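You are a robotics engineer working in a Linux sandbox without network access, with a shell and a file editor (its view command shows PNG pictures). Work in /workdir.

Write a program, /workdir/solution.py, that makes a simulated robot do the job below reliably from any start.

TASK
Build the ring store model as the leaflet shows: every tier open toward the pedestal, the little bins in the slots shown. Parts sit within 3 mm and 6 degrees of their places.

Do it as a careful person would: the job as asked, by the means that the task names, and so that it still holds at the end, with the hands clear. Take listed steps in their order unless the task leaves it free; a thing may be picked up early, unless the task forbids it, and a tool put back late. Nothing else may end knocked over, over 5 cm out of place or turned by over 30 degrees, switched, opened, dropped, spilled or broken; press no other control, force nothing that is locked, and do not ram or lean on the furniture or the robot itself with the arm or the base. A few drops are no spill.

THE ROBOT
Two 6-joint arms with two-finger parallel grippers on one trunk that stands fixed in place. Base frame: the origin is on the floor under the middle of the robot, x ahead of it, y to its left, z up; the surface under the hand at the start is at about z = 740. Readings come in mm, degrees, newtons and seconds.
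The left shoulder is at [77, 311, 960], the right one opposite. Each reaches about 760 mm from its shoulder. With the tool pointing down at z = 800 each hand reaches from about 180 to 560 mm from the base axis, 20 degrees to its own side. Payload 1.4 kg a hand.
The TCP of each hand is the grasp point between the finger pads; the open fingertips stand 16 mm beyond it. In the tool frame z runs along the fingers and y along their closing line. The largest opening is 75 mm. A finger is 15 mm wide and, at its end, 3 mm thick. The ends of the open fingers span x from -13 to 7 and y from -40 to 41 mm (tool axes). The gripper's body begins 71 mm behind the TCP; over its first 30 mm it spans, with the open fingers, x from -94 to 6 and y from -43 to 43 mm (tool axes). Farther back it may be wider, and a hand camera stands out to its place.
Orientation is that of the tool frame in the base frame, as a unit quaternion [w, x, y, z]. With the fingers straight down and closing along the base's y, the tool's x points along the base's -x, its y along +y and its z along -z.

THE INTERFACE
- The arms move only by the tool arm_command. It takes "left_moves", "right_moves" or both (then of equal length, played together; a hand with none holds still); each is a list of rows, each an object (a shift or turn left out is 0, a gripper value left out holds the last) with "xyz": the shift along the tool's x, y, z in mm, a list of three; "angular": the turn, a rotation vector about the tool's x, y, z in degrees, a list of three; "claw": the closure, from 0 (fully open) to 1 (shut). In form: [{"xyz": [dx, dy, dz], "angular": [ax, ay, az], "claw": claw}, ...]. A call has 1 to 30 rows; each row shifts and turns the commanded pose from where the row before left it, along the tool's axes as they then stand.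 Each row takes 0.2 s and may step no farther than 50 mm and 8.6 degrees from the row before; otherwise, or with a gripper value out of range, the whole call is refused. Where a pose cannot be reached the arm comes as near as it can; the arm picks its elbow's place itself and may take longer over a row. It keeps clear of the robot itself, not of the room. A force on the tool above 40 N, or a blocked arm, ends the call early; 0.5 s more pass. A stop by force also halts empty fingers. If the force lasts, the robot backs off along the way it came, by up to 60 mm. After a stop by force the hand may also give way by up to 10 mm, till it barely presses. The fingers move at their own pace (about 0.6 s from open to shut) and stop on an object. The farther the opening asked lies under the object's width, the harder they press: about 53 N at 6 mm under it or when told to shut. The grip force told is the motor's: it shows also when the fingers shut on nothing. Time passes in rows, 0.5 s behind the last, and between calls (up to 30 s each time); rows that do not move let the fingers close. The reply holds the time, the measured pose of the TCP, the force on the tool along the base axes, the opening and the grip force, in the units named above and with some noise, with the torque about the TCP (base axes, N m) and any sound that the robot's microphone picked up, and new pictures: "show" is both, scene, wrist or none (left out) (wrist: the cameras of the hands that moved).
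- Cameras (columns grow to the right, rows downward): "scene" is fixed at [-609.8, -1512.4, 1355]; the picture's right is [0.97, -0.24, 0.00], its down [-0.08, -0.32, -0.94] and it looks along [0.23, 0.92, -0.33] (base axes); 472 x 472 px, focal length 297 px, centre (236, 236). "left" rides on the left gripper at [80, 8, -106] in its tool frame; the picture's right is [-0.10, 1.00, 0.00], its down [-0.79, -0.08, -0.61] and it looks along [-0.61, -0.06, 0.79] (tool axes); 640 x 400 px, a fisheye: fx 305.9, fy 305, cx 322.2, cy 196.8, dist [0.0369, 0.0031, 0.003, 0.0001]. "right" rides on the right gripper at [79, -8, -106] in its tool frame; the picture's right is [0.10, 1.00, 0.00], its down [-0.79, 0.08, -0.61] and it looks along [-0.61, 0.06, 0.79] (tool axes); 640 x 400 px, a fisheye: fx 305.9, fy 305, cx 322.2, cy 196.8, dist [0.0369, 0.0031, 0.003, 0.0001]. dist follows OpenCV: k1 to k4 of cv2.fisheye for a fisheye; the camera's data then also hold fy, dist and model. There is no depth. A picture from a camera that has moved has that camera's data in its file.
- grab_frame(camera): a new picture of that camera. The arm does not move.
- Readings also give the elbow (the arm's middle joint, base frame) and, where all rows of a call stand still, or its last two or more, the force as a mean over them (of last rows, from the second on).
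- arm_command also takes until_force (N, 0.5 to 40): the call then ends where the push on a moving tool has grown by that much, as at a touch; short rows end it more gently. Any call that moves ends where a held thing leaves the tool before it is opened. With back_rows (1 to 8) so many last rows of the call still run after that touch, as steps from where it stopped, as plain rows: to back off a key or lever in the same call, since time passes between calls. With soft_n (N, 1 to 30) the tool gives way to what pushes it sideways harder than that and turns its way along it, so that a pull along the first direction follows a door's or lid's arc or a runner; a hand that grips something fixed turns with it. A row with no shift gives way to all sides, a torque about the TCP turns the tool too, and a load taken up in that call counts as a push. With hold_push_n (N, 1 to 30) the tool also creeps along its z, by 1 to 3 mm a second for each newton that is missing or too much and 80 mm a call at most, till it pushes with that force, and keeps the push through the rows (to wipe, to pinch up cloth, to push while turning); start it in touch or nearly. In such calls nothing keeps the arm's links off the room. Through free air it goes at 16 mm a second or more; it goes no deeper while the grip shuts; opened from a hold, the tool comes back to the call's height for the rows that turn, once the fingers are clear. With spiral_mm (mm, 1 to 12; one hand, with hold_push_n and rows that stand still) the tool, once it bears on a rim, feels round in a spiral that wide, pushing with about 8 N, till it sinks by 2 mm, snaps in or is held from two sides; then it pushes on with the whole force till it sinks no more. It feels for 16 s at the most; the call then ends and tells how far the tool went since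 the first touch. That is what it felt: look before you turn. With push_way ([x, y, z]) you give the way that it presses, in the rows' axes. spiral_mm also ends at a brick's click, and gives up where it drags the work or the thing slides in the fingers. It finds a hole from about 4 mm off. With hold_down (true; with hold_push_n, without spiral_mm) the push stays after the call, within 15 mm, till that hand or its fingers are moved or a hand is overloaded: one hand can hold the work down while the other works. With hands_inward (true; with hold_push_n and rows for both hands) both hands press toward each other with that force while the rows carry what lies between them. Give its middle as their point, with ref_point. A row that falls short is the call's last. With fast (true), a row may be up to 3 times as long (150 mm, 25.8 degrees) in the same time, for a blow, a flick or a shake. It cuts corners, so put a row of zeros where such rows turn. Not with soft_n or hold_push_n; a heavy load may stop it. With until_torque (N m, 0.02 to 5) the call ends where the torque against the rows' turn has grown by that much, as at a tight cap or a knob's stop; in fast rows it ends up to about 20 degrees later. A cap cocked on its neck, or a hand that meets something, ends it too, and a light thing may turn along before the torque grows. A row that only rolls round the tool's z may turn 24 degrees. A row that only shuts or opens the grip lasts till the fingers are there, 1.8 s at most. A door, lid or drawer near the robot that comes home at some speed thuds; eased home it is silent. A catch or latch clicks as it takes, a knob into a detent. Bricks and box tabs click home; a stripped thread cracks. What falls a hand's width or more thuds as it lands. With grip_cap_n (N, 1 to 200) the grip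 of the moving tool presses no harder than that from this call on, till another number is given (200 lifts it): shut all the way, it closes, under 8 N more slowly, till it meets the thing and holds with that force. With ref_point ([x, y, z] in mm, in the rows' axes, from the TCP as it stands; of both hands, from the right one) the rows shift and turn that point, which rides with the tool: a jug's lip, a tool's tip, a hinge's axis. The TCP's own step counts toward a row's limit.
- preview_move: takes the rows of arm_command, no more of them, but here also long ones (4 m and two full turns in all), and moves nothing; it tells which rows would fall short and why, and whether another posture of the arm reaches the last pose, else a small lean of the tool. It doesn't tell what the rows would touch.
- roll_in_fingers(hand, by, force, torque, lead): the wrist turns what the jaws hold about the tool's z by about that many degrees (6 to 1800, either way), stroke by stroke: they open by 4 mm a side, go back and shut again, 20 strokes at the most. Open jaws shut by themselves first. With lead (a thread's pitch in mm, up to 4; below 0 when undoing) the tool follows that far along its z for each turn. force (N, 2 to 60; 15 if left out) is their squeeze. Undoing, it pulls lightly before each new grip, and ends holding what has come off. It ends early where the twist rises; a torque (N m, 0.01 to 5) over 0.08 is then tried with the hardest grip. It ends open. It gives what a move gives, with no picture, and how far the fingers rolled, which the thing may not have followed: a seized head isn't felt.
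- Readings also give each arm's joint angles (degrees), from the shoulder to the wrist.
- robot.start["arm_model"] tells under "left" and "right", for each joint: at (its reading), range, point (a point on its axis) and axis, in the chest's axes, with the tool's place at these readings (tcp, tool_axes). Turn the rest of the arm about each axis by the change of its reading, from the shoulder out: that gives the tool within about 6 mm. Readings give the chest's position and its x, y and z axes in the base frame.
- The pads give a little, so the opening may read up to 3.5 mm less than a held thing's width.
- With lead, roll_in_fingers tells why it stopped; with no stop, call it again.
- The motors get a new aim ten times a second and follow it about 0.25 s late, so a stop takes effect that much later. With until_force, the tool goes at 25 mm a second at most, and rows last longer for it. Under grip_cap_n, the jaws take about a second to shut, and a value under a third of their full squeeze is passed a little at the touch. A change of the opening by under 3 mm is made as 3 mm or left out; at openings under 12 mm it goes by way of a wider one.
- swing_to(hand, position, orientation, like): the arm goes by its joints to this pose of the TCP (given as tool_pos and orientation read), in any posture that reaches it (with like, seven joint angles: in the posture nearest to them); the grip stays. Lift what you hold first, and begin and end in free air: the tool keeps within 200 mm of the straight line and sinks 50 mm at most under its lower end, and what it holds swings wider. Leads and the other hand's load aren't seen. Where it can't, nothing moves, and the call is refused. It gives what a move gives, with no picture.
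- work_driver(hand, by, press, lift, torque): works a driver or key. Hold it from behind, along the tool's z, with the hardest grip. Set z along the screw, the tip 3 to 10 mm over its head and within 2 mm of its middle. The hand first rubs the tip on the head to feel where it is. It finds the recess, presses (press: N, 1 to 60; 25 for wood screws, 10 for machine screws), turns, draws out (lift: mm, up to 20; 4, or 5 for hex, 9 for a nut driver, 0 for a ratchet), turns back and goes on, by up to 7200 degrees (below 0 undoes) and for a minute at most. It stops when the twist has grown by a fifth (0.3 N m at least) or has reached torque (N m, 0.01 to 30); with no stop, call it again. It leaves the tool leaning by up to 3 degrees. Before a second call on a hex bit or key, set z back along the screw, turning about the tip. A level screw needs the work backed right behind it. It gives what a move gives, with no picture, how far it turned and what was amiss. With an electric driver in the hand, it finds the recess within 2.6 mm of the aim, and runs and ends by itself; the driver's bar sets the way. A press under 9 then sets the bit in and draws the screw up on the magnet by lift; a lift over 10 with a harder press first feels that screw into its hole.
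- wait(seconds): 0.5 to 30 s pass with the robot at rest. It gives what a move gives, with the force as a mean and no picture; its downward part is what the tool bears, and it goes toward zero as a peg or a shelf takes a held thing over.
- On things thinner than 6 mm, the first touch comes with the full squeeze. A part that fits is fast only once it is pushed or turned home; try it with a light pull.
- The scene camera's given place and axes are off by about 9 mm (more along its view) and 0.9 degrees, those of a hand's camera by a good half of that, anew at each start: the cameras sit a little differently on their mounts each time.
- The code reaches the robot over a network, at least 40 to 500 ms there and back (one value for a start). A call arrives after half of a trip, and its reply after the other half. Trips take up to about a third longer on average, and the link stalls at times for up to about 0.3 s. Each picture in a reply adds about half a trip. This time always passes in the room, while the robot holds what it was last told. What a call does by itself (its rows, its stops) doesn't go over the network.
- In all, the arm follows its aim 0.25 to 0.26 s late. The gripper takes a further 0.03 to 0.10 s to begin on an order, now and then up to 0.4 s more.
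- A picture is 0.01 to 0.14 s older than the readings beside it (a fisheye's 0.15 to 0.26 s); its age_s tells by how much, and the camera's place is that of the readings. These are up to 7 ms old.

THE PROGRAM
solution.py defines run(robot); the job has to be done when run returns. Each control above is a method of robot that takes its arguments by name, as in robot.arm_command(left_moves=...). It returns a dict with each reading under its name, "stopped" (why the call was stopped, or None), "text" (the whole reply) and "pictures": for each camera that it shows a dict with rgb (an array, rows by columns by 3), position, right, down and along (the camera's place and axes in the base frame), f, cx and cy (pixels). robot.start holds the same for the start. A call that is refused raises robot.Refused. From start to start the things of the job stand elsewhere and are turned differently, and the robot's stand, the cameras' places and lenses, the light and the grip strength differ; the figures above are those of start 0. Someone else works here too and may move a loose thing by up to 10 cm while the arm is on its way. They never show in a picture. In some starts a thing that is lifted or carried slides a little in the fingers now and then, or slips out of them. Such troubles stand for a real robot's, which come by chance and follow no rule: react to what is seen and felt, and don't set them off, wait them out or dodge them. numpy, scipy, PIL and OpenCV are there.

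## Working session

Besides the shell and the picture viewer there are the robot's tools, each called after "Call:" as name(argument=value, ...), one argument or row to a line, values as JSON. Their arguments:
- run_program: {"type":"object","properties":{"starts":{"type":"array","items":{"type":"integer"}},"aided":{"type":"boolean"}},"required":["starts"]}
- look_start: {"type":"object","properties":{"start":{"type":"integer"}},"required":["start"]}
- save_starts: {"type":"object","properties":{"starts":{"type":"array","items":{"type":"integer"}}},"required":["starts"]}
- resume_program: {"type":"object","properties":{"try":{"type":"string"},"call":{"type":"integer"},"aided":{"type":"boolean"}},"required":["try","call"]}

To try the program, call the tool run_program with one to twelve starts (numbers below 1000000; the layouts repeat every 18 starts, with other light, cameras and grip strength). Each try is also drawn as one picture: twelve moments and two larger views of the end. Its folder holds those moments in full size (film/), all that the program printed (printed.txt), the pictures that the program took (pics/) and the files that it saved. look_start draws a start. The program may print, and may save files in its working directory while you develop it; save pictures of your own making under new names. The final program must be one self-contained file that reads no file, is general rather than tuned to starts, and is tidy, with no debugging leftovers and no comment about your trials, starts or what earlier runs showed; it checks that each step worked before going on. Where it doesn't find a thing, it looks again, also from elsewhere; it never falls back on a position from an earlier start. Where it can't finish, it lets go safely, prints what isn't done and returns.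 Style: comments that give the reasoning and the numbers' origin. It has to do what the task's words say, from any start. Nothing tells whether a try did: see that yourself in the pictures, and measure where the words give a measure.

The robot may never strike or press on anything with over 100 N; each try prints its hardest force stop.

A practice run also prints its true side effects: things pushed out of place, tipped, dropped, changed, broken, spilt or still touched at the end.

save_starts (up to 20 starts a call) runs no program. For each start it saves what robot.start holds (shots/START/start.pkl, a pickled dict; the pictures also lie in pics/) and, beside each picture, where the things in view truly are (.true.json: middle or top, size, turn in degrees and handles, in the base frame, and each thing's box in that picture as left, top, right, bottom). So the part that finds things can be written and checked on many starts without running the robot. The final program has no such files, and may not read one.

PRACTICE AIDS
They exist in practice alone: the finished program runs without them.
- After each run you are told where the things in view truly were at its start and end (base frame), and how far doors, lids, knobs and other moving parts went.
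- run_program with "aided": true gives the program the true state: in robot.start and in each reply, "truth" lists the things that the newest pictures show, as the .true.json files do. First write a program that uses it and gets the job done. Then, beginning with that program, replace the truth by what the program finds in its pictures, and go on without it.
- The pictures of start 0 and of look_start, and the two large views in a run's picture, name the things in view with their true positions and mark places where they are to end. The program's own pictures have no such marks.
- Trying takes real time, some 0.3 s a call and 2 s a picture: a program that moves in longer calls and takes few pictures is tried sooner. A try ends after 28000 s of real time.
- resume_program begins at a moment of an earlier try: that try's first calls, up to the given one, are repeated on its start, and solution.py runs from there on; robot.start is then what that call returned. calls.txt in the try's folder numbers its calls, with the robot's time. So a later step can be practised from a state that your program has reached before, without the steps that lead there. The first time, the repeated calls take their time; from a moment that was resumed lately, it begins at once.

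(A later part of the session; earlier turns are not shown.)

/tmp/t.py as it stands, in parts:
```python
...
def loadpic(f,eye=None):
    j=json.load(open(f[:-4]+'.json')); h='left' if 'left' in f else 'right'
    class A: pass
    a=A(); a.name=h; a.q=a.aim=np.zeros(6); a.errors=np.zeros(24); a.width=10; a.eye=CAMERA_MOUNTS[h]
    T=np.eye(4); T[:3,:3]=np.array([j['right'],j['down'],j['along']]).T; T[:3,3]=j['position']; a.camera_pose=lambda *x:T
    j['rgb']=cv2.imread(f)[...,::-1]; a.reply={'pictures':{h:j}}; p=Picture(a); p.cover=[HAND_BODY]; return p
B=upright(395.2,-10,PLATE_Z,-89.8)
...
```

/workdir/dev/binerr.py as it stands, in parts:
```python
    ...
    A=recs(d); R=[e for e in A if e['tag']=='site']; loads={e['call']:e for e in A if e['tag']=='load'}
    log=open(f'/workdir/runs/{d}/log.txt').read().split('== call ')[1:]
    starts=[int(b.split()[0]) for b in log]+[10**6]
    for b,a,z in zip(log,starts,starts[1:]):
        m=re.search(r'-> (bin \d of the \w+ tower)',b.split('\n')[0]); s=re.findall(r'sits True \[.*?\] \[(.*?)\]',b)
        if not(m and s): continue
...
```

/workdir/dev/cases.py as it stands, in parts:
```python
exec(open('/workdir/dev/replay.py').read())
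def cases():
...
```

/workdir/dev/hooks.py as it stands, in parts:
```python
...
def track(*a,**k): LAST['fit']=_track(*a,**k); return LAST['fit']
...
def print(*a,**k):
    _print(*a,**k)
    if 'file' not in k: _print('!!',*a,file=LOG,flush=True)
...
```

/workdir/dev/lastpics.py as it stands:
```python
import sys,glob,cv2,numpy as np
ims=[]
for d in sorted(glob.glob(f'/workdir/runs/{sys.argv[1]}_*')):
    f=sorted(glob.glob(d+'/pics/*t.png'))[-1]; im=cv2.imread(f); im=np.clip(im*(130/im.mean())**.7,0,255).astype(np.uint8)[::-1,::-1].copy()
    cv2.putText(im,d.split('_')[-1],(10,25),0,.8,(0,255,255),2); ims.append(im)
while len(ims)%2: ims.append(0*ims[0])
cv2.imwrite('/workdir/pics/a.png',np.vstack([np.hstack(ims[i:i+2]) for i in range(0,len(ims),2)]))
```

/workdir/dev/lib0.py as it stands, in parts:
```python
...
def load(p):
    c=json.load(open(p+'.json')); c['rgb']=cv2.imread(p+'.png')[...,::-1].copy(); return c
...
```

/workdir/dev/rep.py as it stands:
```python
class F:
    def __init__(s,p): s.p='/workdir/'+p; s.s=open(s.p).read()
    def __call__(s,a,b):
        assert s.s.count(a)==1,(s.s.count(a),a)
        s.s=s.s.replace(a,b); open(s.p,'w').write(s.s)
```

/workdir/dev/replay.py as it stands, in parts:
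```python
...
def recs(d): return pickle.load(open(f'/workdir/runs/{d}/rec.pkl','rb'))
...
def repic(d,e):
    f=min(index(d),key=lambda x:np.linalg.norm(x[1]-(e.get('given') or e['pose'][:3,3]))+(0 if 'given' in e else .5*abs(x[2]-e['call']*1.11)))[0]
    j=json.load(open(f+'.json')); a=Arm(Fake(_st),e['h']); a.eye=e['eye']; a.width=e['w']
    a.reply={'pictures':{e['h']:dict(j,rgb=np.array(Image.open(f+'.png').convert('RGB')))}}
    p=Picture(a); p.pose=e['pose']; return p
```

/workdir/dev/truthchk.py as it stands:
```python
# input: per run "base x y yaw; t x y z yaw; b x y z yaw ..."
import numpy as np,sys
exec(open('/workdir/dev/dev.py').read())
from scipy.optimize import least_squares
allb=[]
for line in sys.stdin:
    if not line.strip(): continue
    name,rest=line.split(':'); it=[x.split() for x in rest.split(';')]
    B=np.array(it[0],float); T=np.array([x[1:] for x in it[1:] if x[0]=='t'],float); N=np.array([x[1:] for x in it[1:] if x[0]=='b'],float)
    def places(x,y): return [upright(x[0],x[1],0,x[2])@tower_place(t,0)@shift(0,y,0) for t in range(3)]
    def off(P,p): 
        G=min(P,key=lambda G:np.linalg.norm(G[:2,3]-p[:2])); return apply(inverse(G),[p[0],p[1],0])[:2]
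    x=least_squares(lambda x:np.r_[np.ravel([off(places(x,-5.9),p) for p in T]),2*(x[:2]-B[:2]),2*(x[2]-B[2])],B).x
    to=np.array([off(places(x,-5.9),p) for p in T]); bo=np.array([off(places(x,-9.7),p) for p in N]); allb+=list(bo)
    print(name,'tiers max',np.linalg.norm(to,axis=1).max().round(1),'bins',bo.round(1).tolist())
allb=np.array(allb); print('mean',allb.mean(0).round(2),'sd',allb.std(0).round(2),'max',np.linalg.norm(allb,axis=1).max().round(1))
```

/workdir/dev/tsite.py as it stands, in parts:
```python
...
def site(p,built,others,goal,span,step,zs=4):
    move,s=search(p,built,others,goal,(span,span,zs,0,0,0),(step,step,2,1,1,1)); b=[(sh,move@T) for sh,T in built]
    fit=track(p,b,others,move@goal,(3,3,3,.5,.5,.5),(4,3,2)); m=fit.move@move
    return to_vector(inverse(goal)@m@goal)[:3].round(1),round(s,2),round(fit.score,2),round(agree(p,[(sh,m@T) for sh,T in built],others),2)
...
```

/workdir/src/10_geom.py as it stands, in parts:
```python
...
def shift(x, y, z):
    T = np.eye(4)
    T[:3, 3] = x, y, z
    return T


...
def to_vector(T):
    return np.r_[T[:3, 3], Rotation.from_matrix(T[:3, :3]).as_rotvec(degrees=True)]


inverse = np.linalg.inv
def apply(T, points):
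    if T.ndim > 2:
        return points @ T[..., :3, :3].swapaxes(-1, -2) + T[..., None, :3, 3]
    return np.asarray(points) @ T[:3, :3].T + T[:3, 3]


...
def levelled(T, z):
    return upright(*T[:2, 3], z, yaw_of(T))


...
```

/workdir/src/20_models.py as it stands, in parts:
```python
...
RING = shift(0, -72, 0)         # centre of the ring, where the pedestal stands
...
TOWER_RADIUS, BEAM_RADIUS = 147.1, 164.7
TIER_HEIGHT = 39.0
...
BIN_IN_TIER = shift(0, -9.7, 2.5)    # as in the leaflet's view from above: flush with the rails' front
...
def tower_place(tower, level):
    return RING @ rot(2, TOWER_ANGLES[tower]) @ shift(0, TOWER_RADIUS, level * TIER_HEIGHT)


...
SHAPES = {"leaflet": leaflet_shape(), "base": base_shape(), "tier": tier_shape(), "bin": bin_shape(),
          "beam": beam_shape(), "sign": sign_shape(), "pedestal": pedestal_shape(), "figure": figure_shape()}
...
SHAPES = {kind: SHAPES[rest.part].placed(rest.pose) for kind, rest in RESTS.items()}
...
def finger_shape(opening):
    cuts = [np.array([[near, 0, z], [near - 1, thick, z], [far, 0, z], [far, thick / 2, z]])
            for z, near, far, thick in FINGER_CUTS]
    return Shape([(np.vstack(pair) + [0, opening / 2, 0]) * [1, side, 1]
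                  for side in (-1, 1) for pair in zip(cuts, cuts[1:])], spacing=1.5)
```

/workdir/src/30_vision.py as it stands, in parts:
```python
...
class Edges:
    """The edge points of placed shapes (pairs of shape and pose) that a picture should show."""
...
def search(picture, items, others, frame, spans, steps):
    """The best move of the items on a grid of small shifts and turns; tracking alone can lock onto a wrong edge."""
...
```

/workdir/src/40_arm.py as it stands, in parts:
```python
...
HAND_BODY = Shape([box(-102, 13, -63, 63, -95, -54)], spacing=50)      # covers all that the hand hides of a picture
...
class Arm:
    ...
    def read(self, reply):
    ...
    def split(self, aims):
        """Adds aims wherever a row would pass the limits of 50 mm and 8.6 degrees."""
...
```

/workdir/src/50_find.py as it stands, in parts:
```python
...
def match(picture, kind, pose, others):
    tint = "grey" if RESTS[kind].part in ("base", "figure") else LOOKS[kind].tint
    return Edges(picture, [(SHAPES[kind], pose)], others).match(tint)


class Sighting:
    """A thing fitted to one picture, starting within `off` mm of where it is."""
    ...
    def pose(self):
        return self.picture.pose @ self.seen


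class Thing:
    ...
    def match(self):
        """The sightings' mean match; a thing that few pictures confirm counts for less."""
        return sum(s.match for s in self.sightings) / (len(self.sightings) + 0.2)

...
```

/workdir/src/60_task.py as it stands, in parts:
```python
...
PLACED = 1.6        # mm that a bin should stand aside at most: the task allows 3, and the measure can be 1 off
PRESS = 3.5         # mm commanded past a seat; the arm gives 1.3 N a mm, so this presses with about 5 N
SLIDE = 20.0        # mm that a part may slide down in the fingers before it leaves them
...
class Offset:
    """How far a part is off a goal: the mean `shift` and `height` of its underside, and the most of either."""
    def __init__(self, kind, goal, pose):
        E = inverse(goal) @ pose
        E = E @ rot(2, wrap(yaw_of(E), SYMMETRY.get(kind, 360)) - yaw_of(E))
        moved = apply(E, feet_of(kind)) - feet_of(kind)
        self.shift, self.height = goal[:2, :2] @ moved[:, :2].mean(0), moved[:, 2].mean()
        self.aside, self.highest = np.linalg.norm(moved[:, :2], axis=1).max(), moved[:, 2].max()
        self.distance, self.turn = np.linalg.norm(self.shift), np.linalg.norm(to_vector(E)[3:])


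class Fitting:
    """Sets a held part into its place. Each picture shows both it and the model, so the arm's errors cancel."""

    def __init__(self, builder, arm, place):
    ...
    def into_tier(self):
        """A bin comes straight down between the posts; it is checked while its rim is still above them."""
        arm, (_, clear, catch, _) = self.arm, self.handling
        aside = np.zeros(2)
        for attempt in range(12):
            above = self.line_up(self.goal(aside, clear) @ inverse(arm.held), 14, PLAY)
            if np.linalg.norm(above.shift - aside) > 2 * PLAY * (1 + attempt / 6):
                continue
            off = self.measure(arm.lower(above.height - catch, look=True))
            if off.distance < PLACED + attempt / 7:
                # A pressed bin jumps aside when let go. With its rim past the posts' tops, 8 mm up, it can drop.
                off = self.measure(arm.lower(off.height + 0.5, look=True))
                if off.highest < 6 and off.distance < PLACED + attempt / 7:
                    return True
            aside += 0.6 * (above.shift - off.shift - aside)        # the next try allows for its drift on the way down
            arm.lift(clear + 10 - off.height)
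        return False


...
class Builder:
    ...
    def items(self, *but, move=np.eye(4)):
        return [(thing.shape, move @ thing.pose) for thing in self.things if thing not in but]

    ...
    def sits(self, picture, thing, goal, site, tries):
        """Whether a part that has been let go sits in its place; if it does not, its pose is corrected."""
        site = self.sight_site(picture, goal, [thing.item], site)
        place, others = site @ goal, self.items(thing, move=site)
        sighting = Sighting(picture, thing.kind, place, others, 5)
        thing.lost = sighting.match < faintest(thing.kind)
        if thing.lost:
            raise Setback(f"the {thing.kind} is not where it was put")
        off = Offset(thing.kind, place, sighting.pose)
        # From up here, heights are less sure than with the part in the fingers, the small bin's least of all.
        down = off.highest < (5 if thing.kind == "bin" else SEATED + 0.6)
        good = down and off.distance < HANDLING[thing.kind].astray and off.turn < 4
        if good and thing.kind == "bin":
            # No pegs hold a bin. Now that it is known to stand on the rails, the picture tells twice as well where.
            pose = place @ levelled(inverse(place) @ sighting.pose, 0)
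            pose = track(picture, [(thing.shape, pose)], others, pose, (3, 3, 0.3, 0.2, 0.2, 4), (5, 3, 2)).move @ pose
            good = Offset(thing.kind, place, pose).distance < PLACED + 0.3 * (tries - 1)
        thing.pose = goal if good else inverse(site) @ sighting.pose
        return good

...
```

View /workdir/pics/a.png

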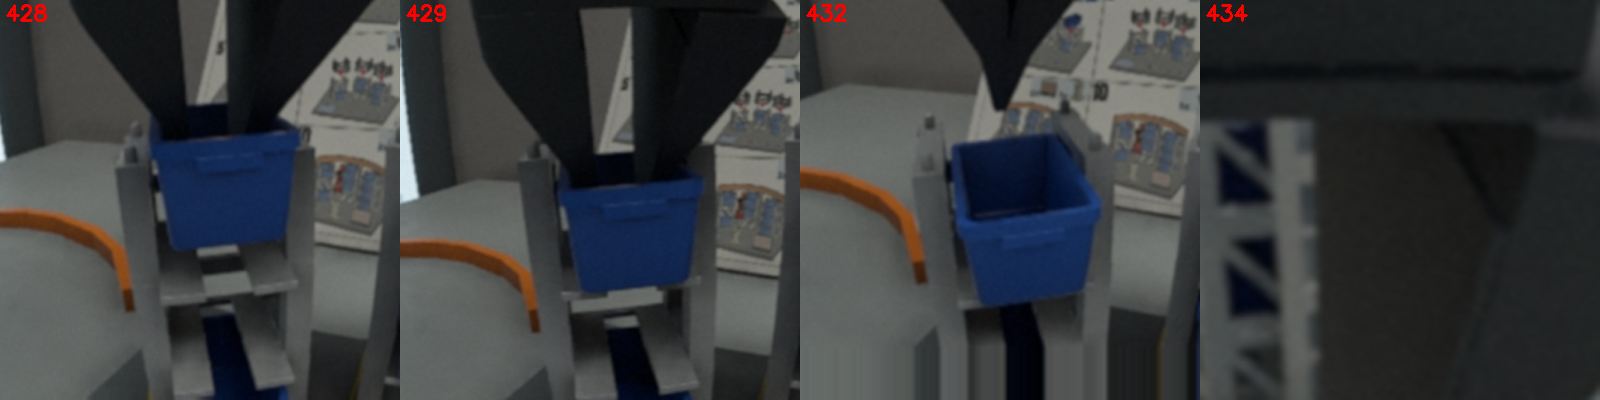

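```bash
cd /workdir; cat > /tmp/t2.py <<'E'
exec(open('/tmp/t.py').read().split("for n in (428")[0])
def fitsite(p,mv,F,wide):
    best=None
    for d in ([0,0,0],) if not wide else [[0,0,z] for z in (-16,-8,0,8,16)]:
        m=shift(*d)@mv
        for spans,steps in (((14,14,4,0,0,0),(1.4,1.4,4,1,1,1)),((3,3,3,2,2,2),(1,1,1.5,2,2,2))):
            m=search(p,[(s,m@T) for s,T in built],[],m@F,spans,steps)[0]@m
            for k in range(2): m=track(p,[(s,m@T) for s,T in built],[],m@F,(3,3,3,1.5,1.5,1.5),(6,4,3,2)).move@m
        sc=Edges(p,[(s,m@T) for s,T in built],[]).match('grey')
        if best is None or sc>best[0]: best=sc,m
    return best
bins=[(SHAPES['bin'],B@tower_place(t,l)@BIN_IN_TIER) for t,l in ((0,0),(1,1),(1,2),(2,0),(2,1),(2,2))]
built+=bins
mv=np.eye(4); ims=[]
for seq in ((429,428,432),(498,495,494,491,489,484,482,478,471,470,463,461,458,456,452,450,444,441)):
  mv=np.eye(4)
  for k,n in enumerate(seq):
    p=loadpic(glob.glob(f'runs/064_start115/pics/{n}_*t.png')[0]); p.cover=[HAND_BODY,finger_shape({429:17,428:17,432:1,498:27}.get(n,9))]
    sc,mv=fitsite(p,mv,G,k==0 or n in(432,495))
    O=[(s,mv@T) for s,T in built]; g=mv@G
    if n>440: O.append((SHAPES['beam'],mv@B@RING@shift(0,BEAM_RADIUS,3*TIER_HEIGHT+(0 if n>494 else 6))))
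    s=Sighting(p,'bin',g,O,5)
    S=g@levelled(inverse(g)@s.pose,0); P=track(p,[(SHAPES['bin'],S)],O,S,(3,3,.3,.2,.2,4),(5,3,2)).move@S
    print(n,'site %.2f'%sc,'free',to_vector(inverse(g)@s.pose)[:3],'%.2f'%s.match,'tied',to_vector(inverse(g)@P)[[0,1,5]],'%.2f'%match(p,'bin',P,O),flush=True)
E
python /tmp/t2.py
```

```text
429 site 0.45 free [ 0.7 -0.6 -0.2] 0.38 tied [ 0.6 -0.9 -0.6] 0.39
428 site 0.46 free [-2.4  4.6  1.9] 0.18 tied [-2.3  6.2 10.9] 0.24
432 site 0.36 free [ 0.8 -0.6 -0.8] 0.62 tied [ 0.6 -1.  -0.1] 0.61
498 site 0.43 free [ 1.  -3.3 -0.1] 0.86 tied [ 1.  -3.3  0.6] 0.86
495 site 0.32 free [ 0.7 -2.8  0.4] 0.76 tied [ 0.6 -3.1  0.8] 0.76
494 site 0.30 free [-0.5 -2.   0.4] 0.54 tied [-0.5 -2.4  0.4] 0.54
491 site 0.30 free [-0.2 -2.3 -0.2] 0.86 tied [-0.2 -2.1  0.3] 0.86
489 site 0.30 free [-0.4 -2.1  0.3] 0.54 tied [-0.4 -2.4  0.3] 0.53
484 site 0.31 free [-0.2 -1.6 -0.5] 0.85 tied [-0.2 -1.2  0. ] 0.85
482 site 0.32 free [ 0.  -2.1  0.3] 0.42 tied [ 0.  -2.5  0.2] 0.42
478 site 0.30 free [ 0.  -1.9 -0.4] 0.48 tied [-0.  -1.5 -0.1] 0.48
471 site 0.31 free [ 0.2 -1.9 -0.4] 0.87 tied [ 0.3 -1.5 -0.2] 0.87
470 site 0.31 free [-0.2 -1.8  0.4] 0.50 tied [-0.1 -2.2  0.1] 0.50
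463 site 0.31 free [ 0.2 -1.8 -0.4] 0.86 tied [ 0.2 -1.4 -0.1] 0.86
461 site 0.32 free [ 0.1 -2.2 -0. ] 0.48 tied [ 0.1 -2.2  0. ] 0.48
458 site 0.33 free [-0.1 -1.8 -0.1] 0.86 tied [-0.1 -1.7  0.2] 0.86
456 site 0.32 free [-0.1 -2.   0.5] 0.53 tied [-0.2 -2.5  0.5] 0.53
452 site 0.32 free [ 0.  -2.   0.2] 0.86 tied [ 0.  -2.2  0.7] 0.86
450 site 0.32 free [-0.2 -2.2  0.5] 0.54 tied [-0.2 -2.7  0.7] 0.53
444 site 0.32 free [ 0.3 -2.3  0.3] 0.59 tied [ 0.3 -2.6  0.7] 0.59
441 site 0.32 free [-0.7 -5.4  2.8] 0.00 tied [-1.5 -4.8 -5.2] 0.00
```

```bash
cd /workdir; cat dev/replay.py | cut -c1-250; nproc; ls runs/0{49,50,55,57,63}*/rec.pkl | wc -l
```

```text
exec(open('/workdir/dev/dev.py').read())
from PIL import Image
_st=pickle.load(open('/workdir/shots/0/start.pkl','rb'))
def recs(d): return pickle.load(open(f'/workdir/runs/{d}/rec.pkl','rb'))
@lru_cache(None)
def index(d): return [(f[:-5],np.array(json.load(open(f))['position']),int(os.path.basename(f).split('_')[0])) for f in glob.glob(f'/workdir/runs/{d}/pics/*t.json')]
def repic(d,e):
    f=min(index(d),key=lambda x:np.linalg.norm(x[1]-(e.get('given') or e['pose'][:3,3]))+(0 if 'given' in e else .5*abs(x[2]-e['call']*1.11)))[0]
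    j=json.load(open(f+'.json')); a=Arm(Fake(_st),e['h']); a.eye=e['eye']; a.width=e['w']
    a.reply={'pictures':{e['h']:dict(j,rgb=np.array(Image.open(f+'.png').convert('RGB')))}}
    p=Picture(a); p.pose=e['pose']; return p
2
26
```

```bash
cd /workdir; cat > dev/binview.py <<'E'
exec(open('/workdir/dev/replay.py').read())
import re
out=[]
for d in sys.argv[2:]:
    A=recs(d); R=[e for e in A if e['tag']=='site']
    log=open(f'/workdir/runs/{d}/log.txt').read().split('== call ')[1:]
    starts=[int(b.split()[0]) for b in log]+[10**6]
    for b,a,z in zip(log,starts,starts[1:]):
        m=re.search(r'-> (bin \d of the \w+ tower)',b.split('\n')[0]); s=re.findall(r'sits True \[.*?\] \[(.*?)\]',b)
        if not(m and s): continue
        pl=m[1]; mine=[e for e in R if a<e['call']<=z]
        if len(mine)<4 or not [1 for k,T,p in R[-1]['things'] if p==pl]: continue
        def measure(e):
            nominal=[t for t in e['things'] if t[2]==pl.replace('bin','tier')][0][1]@BIN_IN_TIER
            p=repic(d,e); site=e['site']; G=site@nominal
            others=[(SHAPES[k2],site@T2) for k2,T2,pl2 in e['things'] if (pl2 or k2=='base') and pl2!=pl]
            n=len(Edges(p,[(SHAPES['bin'],G)],others))
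            if n<50: return None
            s=Sighting(p,'bin',G,others,5); S=G@levelled(inverse(G)@s.pose,0)
            fit=track(p,[(SHAPES['bin'],S)],others,S,(3,3,.3,.2,.2,4),(5,3,2)); P=fit.move@S
            C=np.linalg.inv(fit.information+np.diag(1/np.array([3,3,.3,.2,.2,4])**2))
            return dict(call=e['call'],xy=(inverse(G)@P)[:2,3],free=(inverse(G)@s.pose)[:3,3],eye=apply(inverse(G),p.pose[:3,3])-[0,0,20],m=match(p,'bin',P,others),n=n,sd=np.sqrt(np.diag(C))[:2])
        row={'d':d,'pl':pl,'grasp':b.split('\n')[0].split('] ')[1].split()[0],'first':measure(mine[-1])}
        seen={}
        for e in R:
            if e['call']>z: seen[np.searchsorted(starts,e['call'])]=e
        row['later']=[x for x in map(measure,list(seen.values())[:9]) if x and x['m']>.55]
        out.append(row)
pickle.dump(out,open(f'/tmp/binview{sys.argv[1]}.pkl','wb'))
E
R=($(ls -d runs/0{49,50,55,57,63}*/ | xargs -n1 basename)); (timeout 560 python dev/binview.py 1 ${R[@]:0:13} & timeout 560 python dev/binview.py 2 ${R[@]:13}; wait); cat > /tmp/a.py <<'E'
import pickle,numpy as np
np.set_printoptions(suppress=True,precision=2,linewidth=200)
R=pickle.load(open('/tmp/binview1.pkl','rb'))+pickle.load(open('/tmp/binview2.pkl','rb')); print(len(R))
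V=[]
for r in R:
    v=([dict(r['first'],first=1)] if r['first'] else [])+r['later']
    if len(v)<4: continue
    for i,x in enumerate(v):
        t=np.median([y['xy'] for j,y in enumerate(v) if j!=i],0); e=x['eye']; 
        V.append([np.degrees(np.arctan2(e[2],np.hypot(*e[:2]))),np.degrees(np.arctan2(abs(e[0]),-e[1])),np.linalg.norm(e),*(x['xy']-t),x['sd'][1],x.get('first',0),x['m'],*t])
V=np.array(V); np.save('/tmp/V.npy',V)
for f in (1,0):
  print('first' if f else 'later')
  for e0,e1 in ((-20,25),(25,40),(40,55),(55,91)):
    for a0,a1 in ((0,45),(45,135),(135,181)):
        s=V[(V[:,6]==f)&(V[:,0]>=e0)&(V[:,0]<e1)&(V[:,1]>=a0)&(V[:,1]<a1)]
        if len(s)>1: print(f' elev {e0}-{e1} az {a0}-{a1} n{len(s)} dist {s[:,2].mean():.0f} err mean',s[:,3:5].mean(0),'sd',s[:,3:5].std(0),'ymax %.1f'%abs(s[:,4]).max(),'fit sd %.2f'%s[:,5].mean(),'true',s[:,8:].mean(0),s[:,8:].std(0))
E
python /tmp/a.py
```

```text
166
first
 elev -20-25 az 0-45 n2 dist 154 err mean [-0.42 -0.27] sd [0.84 0.08] ymax 0.3 fit sd 0.33 true [-0.01  0.37] [0.25 0.81]
 elev 25-40 az 0-45 n19 dist 157 err mean [-0.13 -0.06] sd [0.44 0.29] ymax 0.7 fit sd 0.29 true [-0.25  0.13] [0.75 0.63]
 elev 40-55 az 0-45 n34 dist 172 err mean [ 0.08 -0.24] sd [0.42 0.37] ymax 1.1 fit sd 0.22 true [-0.36  0.4 ] [0.72 0.65]
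 elev 40-55 az 135-181 n16 dist 174 err mean [-0.06  0.2 ] sd [0.72 0.36] ymax 0.9 fit sd 0.26 true [ 0.01 -0.28] [0.81 0.57]
 elev 55-91 az 0-45 n17 dist 179 err mean [ 0.07 -0.19] sd [0.32 0.42] ymax 1.0 fit sd 0.19 true [0.01 0.13] [0.47 0.46]
 elev 55-91 az 135-181 n2 dist 185 err mean [-0.28  0.35] sd [0.04 0.44] ymax 0.8 fit sd 0.22 true [ 0.   -0.94] [0.08 0.6 ]
later
 elev -20-25 az 0-45 n21 dist 232 err mean [0.28 0.16] sd [1.01 1.36] ymax 4.4 fit sd 0.74 true [0.02 0.31] [0.62 0.55]
 elev -20-25 az 45-135 n22 dist 230 err mean [-0.52  0.47] sd [1.66 0.48] ymax 1.9 fit sd 0.43 true [-0.2  -0.13] [0.57 0.55]
 elev 25-40 az 0-45 n77 dist 222 err mean [0.14 0.18] sd [0.66 0.62] ymax 2.7 fit sd 0.44 true [-0.25  0.07] [0.65 0.62]
 elev 25-40 az 45-135 n40 dist 237 err mean [-0.04 -0.03] sd [0.48 0.35] ymax 0.9 fit sd 0.23 true [-0.19 -0.08] [0.73 0.78]
 elev 40-55 az 0-45 n73 dist 190 err mean [ 0.03 -0.08] sd [0.64 0.44] ymax 1.8 fit sd 0.29 true [-0.27  0.28] [0.58 0.61]
 elev 40-55 az 45-135 n32 dist 215 err mean [-0.16 -0.1 ] sd [1.16 0.52] ymax 1.8 fit sd 0.21 true [-0.15 -0.01] [0.76 0.59]
 elev 40-55 az 135-181 n3 dist 136 err mean [-0.11 -0.34] sd [0.44 0.26] ymax 0.7 fit sd 0.35 true [-0.43  0.31] [0.36 0.29]
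 elev 55-91 az 0-45 n61 dist 213 err mean [-0.1   0.05] sd [0.78 0.52] ymax 3.4 fit sd 0.22 true [-0.1   0.16] [0.64 0.54]
 elev 55-91 az 45-135 n8 dist 225 err mean [0.29 0.34] sd [0.32 0.47] ymax 1.0 fit sd 0.17 true [-0.24  0.14] [0.54 0.68]
 elev 55-91 az 135-181 n6 dist 174 err mean [-0.06 -0.39] sd [0.33 0.34] ymax 0.9 fit sd 0.23 true [-0.29  0.07] [0.45 0.81]
```

```bash
cd /workdir; cat > /tmp/a.py <<'E'
import pickle,numpy as np,re
np.set_printoptions(suppress=True,precision=2,linewidth=200)
R=pickle.load(open('/tmp/binview1.pkl','rb'))+pickle.load(open('/tmp/binview2.pkl','rb'))
out=[]; F=[]
for r in R:
    log=open(f"runs/{r['d']}/log.txt").read().split('== call ')[1:]
    b=[x for x in log if '-> beam' in x.split('\n')[0]]
    if r['first']: F.append(r['first']['xy'])
    if not b or 'bin 3' not in r['pl'] or not r['first']: continue
    c=int(b[0].split()[0]); tries=sum(len(re.findall(r'rel \[',x)) for x in b)
    v=[r['first']]+r['later']; pre=[x for x in v if x['call']<=c]; post=[x for x in v if x['call']>c and x['sd'][1]<.4]
    if len(post)<2: continue
    w=lambda s: np.average([x['xy'] for x in s],0,[1/x['sd']**2 for x in s])
    out.append([tries,*w(pre),*(w(post)-w(pre))])
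o=np.array(out); print(len(o),'jolt mean',o[:,3:].mean(0),'sd',o[:,3:].std(0)); print(o[np.argsort(-abs(o[:,4]))[:8]])
F=np.array(F); print('first y sd',F.std(0),'|y|>1',(abs(F[:,1])>1).mean(),'>1.2',(abs(F[:,1])>1.2).mean())
import glob,collections
n=collections.Counter(); k=collections.Counter()
for f in glob.glob('runs/0[4-6]*/log.txt'):
    if int(f[5:8])<49: continue
    for x in open(f).read().split('== call ')[1:]:
        h=x.split('\n')[0]
        if '-> beam' in h: n[len(re.findall(r'rel \[',x))]+=1
        if '-> bin' in h: k[(len(re.findall(r'sits False',x)))]+=1
print('beam pictures',sorted(n.items())); print('bin re-sets',k)
E
python /tmp/a.py
```

```text
25 jolt mean [-0.15 -0.02] sd [0.64 0.39]
[[ 7.   -0.38 -0.2  -0.23 -0.88]
 [ 5.    0.44  0.   -0.57  0.87]
 [ 4.   -0.28 -1.01  0.42 -0.86]
 [ 7.   -0.61 -1.03 -0.03  0.64]
 [ 4.    1.24 -0.81 -0.5   0.54]
 [ 4.   -0.13 -0.07 -2.89 -0.51]
 [ 4.   -1.03 -0.6  -0.17 -0.41]
 [ 8.   -1.02  0.62 -0.24 -0.35]]
first y sd [0.72 0.63] |y|>1 0.1144578313253012 >1.2 0.04216867469879518
beam pictures [(0, 18), (3, 3), (4, 9), (5, 5), (7, 3), (8, 1), (10, 1), (15, 1), (77, 1), (83, 1)]
bin re-sets Counter({0: 160, 1: 15, 2: 2})
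```

```bash
cd /workdir; cat > /tmp/e.py <<'E'
exec(open('/workdir/dev/rep.py').read())
rep=F('src/60_task.py')
rep('''PRESS = 3.5 ''','''JOLT = 0.6          # mm less than that along its rails, where no post stops it if a later part jolts the tower
PRESS = 3.5 ''')
rep('''        self.distance, self.turn = np.linalg.norm(self.shift), np.linalg.norm(to_vector(E)[3:])
''','''        self.distance, self.turn = np.linalg.norm(self.shift), np.linalg.norm(to_vector(E)[3:])
        self.lengthwise = abs(moved[:, 1].mean())

    def suits_bin(self, grace):
        return max(self.distance, self.lengthwise + JOLT) < PLACED + grace
''')
rep('''            if off.distance < PLACED + attempt / 7:
''','''            if off.suits_bin(attempt / 7):
''')
rep('''if off.highest < 6 and off.distance < PLACED + attempt / 7:''','''if off.highest < 6 and off.suits_bin(attempt / 7):''')
rep('''Offset(thing.kind, place, pose).distance < PLACED + 0.3 * (tries - 1)''','''Offset(thing.kind, place, pose).suits_bin(0.3 * (tries - 1))''')
E
python /tmp/e.py; awk 'length>120' src/*.py; grep -n "PLACED\|JOLT" src/*.py; cat src/[1-9]*.py > solution.py; python -c "import solution"; cp solution.py /tmp/solution_065.py
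```

```text
src/60_task.py:23:PLACED = 1.6        # mm that a bin should stand aside at most: the task allows 3, and the measure can be 1 off
src/60_task.py:24:JOLT = 0.6          # mm less than that along its rails, where no post stops it if a later part jolts the tower
src/60_task.py:53:        return max(self.distance, self.lengthwise + JOLT) < PLACED + grace
```

Call:
run_program(
  starts=[116,117,118,119,120,133],
)

```text
start 116: the program ran to its end; ended at 1573 s after 534 calls; force stops 0; side effects: none; picture: runs/065_start116/film.png
truly, at the start (base frame, mm): model base middle [433.0, 30.0, 751.0], turned -89.0 degrees; rack tier middle [247.0, 243.0, 762.0], turned -87.0 degrees; rack tier middle [238.0, 57.0, 762.0], turned -95.0 degrees; rack tier middle [252.0, 473.0, 762.0], turned 95.0 degrees; model bin middle [444.0, -166.0, 755.0], turned -2.0 degrees; model bin middle [253.0, -192.0, 755.0], turned 1.0 degrees; rack tier middle [349.0, 226.0, 762.0], turned -161.0 degrees; rack tier middle [376.0, 337.0, 762.0], turned 36.0 degrees; rack tier middle [335.0, 435.0, 762.0], turned -105.0 degrees; model bin middle [289.0, -392.0, 755.0], turned 45.0 degrees; model bin middle [363.0, -236.0, 755.0], turned 107.0 degrees; rack tier middle [263.0, 347.0, 762.0], turned 83.0 degrees; rack tier middle [674.0, 263.0, 762.0], turned 71.0 degrees; rack tier middle [432.0, 480.0, 762.0], turned -38.0 degrees; model bin middle [232.0, -40.0, 755.0], turned -107.0 degrees; model bin middle [279.0, -483.0, 755.0], turned -166.0 degrees
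truly, at the end (base frame, mm): model base middle [433.0, 30.0, 751.0], turned -89.0 degrees; rack tier middle [477.0, -51.0, 815.0], turned -124.0 degrees; rack tier middle [501.0, 30.0, 854.0], turned -89.0 degrees; rack tier middle [501.0, 31.0, 815.0], turned -89.0 degrees; model bin middle [498.0, 31.0, 811.0], turned -90.0 degrees; model bin middle [472.0, 110.0, 772.0], turned 126.0 degrees; rack tier middle [475.0, 111.0, 776.0], turned -54.0 degrees; rack tier middle [475.0, 111.0, 815.0], turned -54.0 degrees; rack tier middle [477.0, -51.0, 776.0], turned -124.0 degrees; model bin middle [497.0, 31.0, 850.0], turned 91.0 degrees; model bin middle [475.0, -49.0, 811.0], turned 56.0 degrees; rack tier middle [475.0, 111.0, 854.0], turned -54.0 degrees; rack tier middle [477.0, -51.0, 854.0], turned -124.0 degrees; rack tier middle [502.0, 31.0, 776.0], turned -89.0 degrees; model bin middle [473.0, 109.0, 850.0], turned -54.0 degrees; model bin middle [473.0, -50.0, 772.0], turned -126.0 degrees
The ring store is built.

start 117: the program ran to its end; ended at 1879 s after 587 calls; force stops 0; side effects: none; picture: runs/065_start117/film.png
truly, at the start (base frame, mm): model base middle [512.0, -7.0, 751.0], turned 92.0 degrees; rack tier middle [275.0, 193.0, 762.0], turned 10.0 degrees; rack tier middle [285.0, 289.0, 762.0], turned -96.0 degrees; rack tier middle [384.0, 431.0, 762.0], turned -86.0 degrees; model bin middle [555.0, -212.0, 755.0], turned -44.0 degrees; model bin middle [384.0, -199.0, 755.0], turned 152.0 degrees; rack tier middle [317.0, 71.0, 762.0], turned 30.0 degrees; rack tier middle [387.0, 340.0, 762.0], turned 128.0 degrees; rack tier middle [276.0, 375.0, 762.0], turned -170.0 degrees; model bin middle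 [468.0, -502.0, 755.0], turned 78.0 degrees; model bin middle [336.0, -367.0, 755.0], turned -165.0 degrees; rack tier middle [448.0, 201.0, 762.0], turned -76.0 degrees; rack tier middle [482.0, 321.0, 762.0], turned -90.0 degrees; rack tier middle [475.0, 434.0, 762.0], turned 101.0 degrees; model bin middle [343.0, -90.0, 755.0], turned 26.0 degrees; model bin middle [661.0, -448.0, 755.0], turned 17.0 degrees
truly, at the end (base frame, mm): model base middle [512.0, -7.0, 751.0], turned 92.0 degrees; rack tier middle [465.0, 72.0, 776.0], turned 58.0 degrees; rack tier middle [443.0, -10.0, 854.0], turned 93.0 degrees; rack tier middle [472.0, -89.0, 815.0], turned 127.0 degrees; model bin middle [447.0, -8.0, 811.0], turned -88.0 degrees; model bin middle [449.0, -9.0, 850.0], turned 92.0 degrees; rack tier middle [443.0, -10.0, 776.0], turned 92.0 degrees; rack tier middle [465.0, 72.0, 815.0], turned 57.0 degrees; rack tier middle [443.0, -9.0, 815.0], turned 92.0 degrees; model bin middle [475.0, -87.0, 850.0], turned 128.0 degrees; model bin middle [470.0, 71.0, 811.0], turned -121.0 degrees; rack tier middle [472.0, -89.0, 854.0], turned 127.0 degrees; rack tier middle [472.0, -89.0, 776.0], turned 127.0 degrees; rack tier middle [465.0, 72.0, 854.0], turned 57.0 degrees; model bin middle [469.0, 70.0, 772.0], turned 58.0 degrees; model bin middle [469.0, 70.0, 850.0], turned 58.0 degrees
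The ring store is built.

start 118: the program ran to its end; ended at 1577 s after 508 calls; force stops 0; side effects: none; picture: runs/065_start118/film.png
truly, at the start (base frame, mm): model base middle [495.0, 10.0, 751.0], turned 175.0 degrees; rack tier middle [532.0, 324.0, 762.0], turned -15.0 degrees; rack tier middle [329.0, 381.0, 762.0], turned -157.0 degrees; rack tier middle [449.0, 425.0, 762.0], turned 12.0 degrees; model bin middle [398.0, -280.0, 755.0], turned 57.0 degrees; model bin middle [401.0, -476.0, 755.0], turned -78.0 degrees; rack tier middle [631.0, 220.0, 762.0], turned 144.0 degrees; rack tier middle [322.0, 531.0, 762.0], turned -79.0 degrees; rack tier middle [432.0, 535.0, 762.0], turned 179.0 degrees; model bin middle [322.0, -155.0, 755.0], turned 85.0 degrees; model bin middle [399.0, -383.0, 755.0], turned -133.0 degrees; rack tier middle [489.0, 206.0, 762.0], turned 160.0 degrees; rack tier middle [394.0, 272.0, 762.0], turned 158.0 degrees; rack tier middle [536.0, 409.0, 762.0], turned -91.0 degrees; model bin middle [607.0, -373.0, 755.0], turned -170.0 degrees; model bin middle [432.0, -179.0, 755.0], turned 57.0 degrees
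truly, at the end (base frame, mm): model base middle [495.0, 10.0, 751.0], turned 175.0 degrees; rack tier middle [571.0, -41.0, 815.0], turned -149.0 degrees; rack tier middle [410.0, -26.0, 815.0], turned 140.0 degrees; rack tier middle [489.0, -59.0, 776.0], turned 175.0 degrees; model bin middle [413.0, -23.0, 772.0], turned 140.0 degrees; model bin middle [488.0, -55.0, 811.0], turned -5.0 degrees; rack tier middle [571.0, -41.0, 854.0], turned -150.0 degrees; rack tier middle [410.0, -26.0, 776.0], turned 140.0 degrees; rack tier middle [488.0, -59.0, 854.0], turned 175.0 degrees; model bin middle [411.0, -22.0, 811.0], turned 140.0 degrees; model bin middle [412.0, -23.0, 850.0], turned -41.0 degrees; rack tier middle [410.0, -26.0, 854.0], turned 140.0 degrees; rack tier middle [488.0, -59.0, 815.0], turned 175.0 degrees; rack tier middle [571.0, -40.0, 776.0], turned -149.0 degrees; model bin middle [569.0, -39.0, 850.0], turned -150.0 degrees; model bin middle [570.0, -38.0, 772.0], turned 31.0 degrees
Setback: a tier is not where it was.
The ring store is built.

start 119: the program ran to its end; ended at 1861 s after 593 calls; force stops 0; side effects: none; picture: runs/065_start119/film.png
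truly, at the start (base frame, mm): model base middle [485.0, -112.0, 751.0], turned 80.0 degrees; rack tier middle [406.0, 95.0, 762.0], turned -96.0 degrees; rack tier middle [374.0, 177.0, 762.0], turned -103.0 degrees; rack tier middle [398.0, 262.0, 762.0], turned -102.0 degrees; model bin middle [411.0, -318.0, 755.0], turned -88.0 degrees; model bin middle [474.0, -588.0, 755.0], turned 23.0 degrees; rack tier middle [487.0, 117.0, 762.0], turned -89.0 degrees; rack tier middle [549.0, 261.0, 762.0], turned 97.0 degrees; rack tier middle [610.0, 362.0, 762.0], turned 76.0 degrees; model bin middle [693.0, -270.0, 755.0], turned -37.0 degrees; model bin middle [493.0, -442.0, 755.0], turned 12.0 degrees; rack tier middle [648.0, 98.0, 762.0], turned -78.0 degrees; rack tier middle [565.0, 183.0, 762.0], turned 3.0 degrees; rack tier middle [450.0, 383.0, 762.0], turned 141.0 degrees; model bin middle [665.0, -118.0, 755.0], turned 150.0 degrees; model bin middle [691.0, -402.0, 755.0], turned 108.0 degrees
truly, at the end (base frame, mm): model base middle [485.0, -112.0, 751.0], turned 80.0 degrees; rack tier middle [429.0, -185.0, 776.0], turned 116.0 degrees; rack tier middle [429.0, -185.0, 815.0], turned 116.0 degrees; rack tier middle [417.0, -101.0, 854.0], turned 81.0 degrees; model bin middle [432.0, -182.0, 772.0], turned -65.0 degrees; rack tier middle [455.0, -26.0, 854.0], turned 46.0 degrees; rack tier middle [455.0, -25.0, 815.0], turned 46.0 degrees; rack tier middle [417.0, -101.0, 776.0], turned 81.0 degrees; model bin middle [458.0, -30.0, 850.0], turned -134.0 degrees; model bin middle [433.0, -183.0, 850.0], turned 116.0 degrees; rack tier middle [429.0, -185.0, 854.0], turned 116.0 degrees; rack tier middle [417.0, -101.0, 815.0], turned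 81.0 degrees; rack tier middle [455.0, -25.0, 776.0], turned 46.0 degrees; model bin middle [420.0, -103.0, 850.0], turned 81.0 degrees; model bin middle [421.0, -101.0, 811.0], turned 80.0 degrees; curved tie beam middle [416.0, -102.0, 880.0], turned 81.0 degrees
The ring store is built.

start 120: the program ran to its end; ended at 1514 s after 507 calls; force stops 0; side effects: none; picture: runs/065_start120/film.png
truly, at the start (base frame, mm): model base middle [471.0, -53.0, 751.0], turned -89.0 degrees; rack tier middle [277.0, 136.0, 762.0], turned -35.0 degrees; rack tier middle [280.0, 261.0, 762.0], turned -128.0 degrees; rack tier middle [277.0, 382.0, 762.0], turned -26.0 degrees; model bin middle [318.0, -350.0, 755.0], turned -1.0 degrees; model bin middle [531.0, -517.0, 755.0], turned 39.0 degrees; rack tier middle [392.0, 142.0, 762.0], turned -100.0 degrees; rack tier middle [392.0, 244.0, 762.0], turned -132.0 degrees; rack tier middle [427.0, 334.0, 762.0], turned -81.0 degrees; model bin middle [277.0, -255.0, 755.0], turned 74.0 degrees; model bin middle [421.0, -251.0, 755.0], turned 50.0 degrees; rack tier middle [479.0, 165.0, 762.0], turned -95.0 degrees; rack tier middle [370.0, 457.0, 762.0], turned 12.0 degrees; rack tier middle [735.0, 240.0, 762.0], turned -105.0 degrees; model bin middle [281.0, -15.0, 755.0], turned -93.0 degrees; model bin middle [446.0, -447.0, 755.0], turned -115.0 degrees
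truly, at the end (base frame, mm): model base middle [471.0, -53.0, 751.0], turned -89.0 degrees; rack tier middle [515.0, -133.0, 776.0], turned -124.0 degrees; rack tier middle [515.0, -133.0, 815.0], turned -124.0 degrees; rack tier middle [513.0, 29.0, 854.0], turned -54.0 degrees; model bin middle [535.0, -52.0, 811.0], turned 91.0 degrees; model bin middle [511.0, -131.0, 850.0], turned 56.0 degrees; rack tier middle [539.0, -52.0, 776.0], turned -89.0 degrees; rack tier middle [513.0, 29.0, 815.0], turned -55.0 degrees; rack tier middle [539.0, -51.0, 815.0], turned -89.0 degrees; model bin middle [511.0, 28.0, 850.0], turned -54.0 degrees; model bin middle [512.0, -130.0, 772.0], turned 56.0 degrees; rack tier middle [513.0, 29.0, 776.0], turned -54.0 degrees; rack tier middle [540.0, -51.0, 854.0], turned -89.0 degrees; rack tier middle [515.0, -132.0, 854.0], turned -124.0 degrees; model bin middle [536.0, -52.0, 850.0], turned -90.0 degrees; model bin middle [512.0, -132.0, 811.0], turned -124.0 degrees
The ring store is built.

start 133: the program ran to its end; ended at 1889 s after 570 calls; force stops 0; side effects: none; picture: runs/065_start133/film.png
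truly, at the start (base frame, mm): model base middle [395.0, -10.0, 751.0], turned -90.0 degrees; rack tier middle [224.0, 210.0, 762.0], turned -11.0 degrees; rack tier middle [326.0, 386.0, 762.0], turned -170.0 degrees; rack tier middle [225.0, 357.0, 762.0], turned -85.0 degrees; model bin middle [572.0, -305.0, 755.0], turned 162.0 degrees; model bin middle [294.0, -347.0, 755.0], turned 143.0 degrees; rack tier middle [324.0, 205.0, 762.0], turned -18.0 degrees; rack tier middle [229.0, 52.0, 762.0], turned -12.0 degrees; rack tier middle [314.0, 531.0, 762.0], turned -139.0 degrees; model bin middle [231.0, -49.0, 755.0], turned -64.0 degrees; model bin middle [377.0, -531.0, 755.0], turned -140.0 degrees; rack tier middle [438.0, 278.0, 762.0], turned 0.0 degrees; rack tier middle [511.0, 469.0, 762.0], turned -70.0 degrees; rack tier middle [419.0, 407.0, 762.0], turned 142.0 degrees; model bin middle [298.0, -425.0, 755.0], turned 88.0 degrees; model bin middle [221.0, -218.0, 755.0], turned -77.0 degrees
truly, at the end (base frame, mm): model base middle [395.0, -10.0, 751.0], turned -90.0 degrees; rack tier middle [438.0, -92.0, 854.0], turned -125.0 degrees; rack tier middle [464.0, -10.0, 815.0], turned -90.0 degrees; rack tier middle [464.0, -10.0, 854.0], turned -90.0 degrees; model bin middle [461.0, -9.0, 811.0], turned 91.0 degrees; model bin middle [436.0, -89.0, 850.0], turned 55.0 degrees; rack tier middle [438.0, 71.0, 776.0], turned -55.0 degrees; rack tier middle [438.0, -91.0, 815.0], turned -125.0 degrees; rack tier middle [438.0, -91.0, 776.0], turned -125.0 degrees; model bin middle [461.0, -11.0, 850.0], turned 90.0 degrees; rack tier middle [438.0, 71.0, 815.0], turned -55.0 degrees; rack tier middle [464.0, -10.0, 776.0], turned -90.0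 degrees; rack tier middle [438.0, 70.0, 854.0], turned -55.0 degrees; model bin middle [434.0, -90.0, 811.0], turned 55.0 degrees; model bin middle [434.0, 68.0, 850.0], turned -55.0 degrees; model bin middle [436.0, 69.0, 772.0], turned 125.0 degrees
Setback: the fingers did not get hold of the bin.
Setback: a bin is not where it was.
Setback: the right arm fell short: stopped in row 5 (right hand): the held thing left the tool; the commanded pose is now the measured one.
Setback: the pedestal has slipped out of the fingers.
The ring store is built.
```

```bash
cd /workdir; python dev/lastpics.py 065; python -c "
import cv2; a=cv2.imread('/workdir/pics/a.png'); cv2.imwrite('/workdir/pics/a.png',cv2.resize(a,None,fx=.75,fy=.75,interpolation=cv2.INTER_AREA))"; python dev/truthchk.py <<'E'
116: 433 30 -89; t 477 -51 815 -124; t 501 30 854 -89; t 501 31 815 -89; b 498 31 811 -90; b 472 110 772 126; t 475 111 776 -54; t 475 111 815 -54; t 477 -51 776 -124; b 497 31 850 91; b 475 -49 811 56; t 475 111 854 -54; t 477 -51 854 -124; t 502 31 776 -89; b 473 109 850 -54; b 473 -50 772 -126
117: 512 -7 92; t 465 72 776 58; t 443 -10 854 93; t 472 -89 815 127; b 447 -8 811 -88; b 449 -9 850 92; t 443 -10 776 92; t 465 72 815 57; t 443 -9 815 92; b 475 -87 850 128; b 470 71 811 -121; t 472 -89 854 127; t 472 -89 776 127; t 465 72 854 57; b 469 70 772 58; b 469 70 850 58
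118: 495 10 175.3; t 571 -41 815 -149; t 410 -26 815 140; t 489 -59 776 175; b 413 -23 772 140; b 488 -55 811 -5; t 571 -41 854 -150; t 410 -26 776 140; t 488 -59 854 175; b 411 -22 811 140; b 412 -23 850 -41; t 410 -26 854 140; t 488 -59 815 175; t 571 -40 776 -149; b 569 -39 850 -150; b 570 -38 772 31
119: 485 -112 80.5; t 429 -185 776 116; t 429 -185 815 116; t 417 -101 854 81; b 432 -182 772 -65; t 455 -26 854 46; t 455 -25 815 46; t 417 -101 776 81; b 458 -30 850 -134; b 433 -183 850 116; t 429 -185 854 116; t 417 -101 815 81; t 455 -25 776 46; b 420 -103 850 81; b 421 -101 811 80
120: 471 -53 -89; t 515 -133 776 -124; t 515 -133 815 -124; t 513 29 854 -54; b 535 -52 811 91; b 511 -131 850 56; t 539 -52 776 -89; t 513 29 815 -55; t 539 -51 815 -89; b 511 28 850 -54; b 512 -130 772 56; t 513 29 776 -54; t 540 -51 854 -89; t 515 -132 854 -124; b 536 -52 850 -90; b 512 -132 811 -124
133: 395 -10 -90; t 438 -92 854 -125; t 464 -10 815 -90; t 464 -10 854 -90; b 461 -9 811 91; b 436 -89 850 55; t 438 71 776 -55; t 438 -91 815 -125; t 438 -91 776 -125; b 461 -11 850 90; t 438 71 815 -55; t 464 -10 776 -90; t 438 70 854 -55; b 434 -90 811 55; b 434 68 850 -55; b 436 69 772 125
E
```

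```text
116 tiers max 0.9 bins [[-0.5, 0.1], [-0.8, 0.5], [-0.5, -0.9], [-0.2, 1.0], [0.6, 0.8], [1.8, -0.1]]
117 tiers max 0.7 bins [[1.5, -0.3], [0.4, -2.3], [0.1, -0.3], [1.5, -1.0], [0.1, -0.7], [0.1, -0.7]]
118 tiers max 0.8 bins [[-0.2, -0.5], [0.8, -0.0], [2.0, 0.0], [0.5, 0.1], [1.2, 1.1], [-0.2, 0.8]]
119 tiers max 0.8 bins [[1.4, -0.3], [-1.4, -1.7], [0.1, -0.7], [-1.5, 0.3], [0.6, -0.3]]
120 tiers max 1.0 bins [[0.4, -0.9], [0.9, -0.9], [-0.3, 1.6], [-0.5, -0.7], [0.4, 0.1], [1.1, 0.5]]
133 tiers max 0.9 bins [[-1.2, 1.0], [-0.4, 0.7], [0.8, 1.0], [1.5, -0.4], [-0.2, -1.4], [0.2, 0.8]]
mean [ 0.28 -0.1 ] sd [0.87 0.85] max 2.3
```

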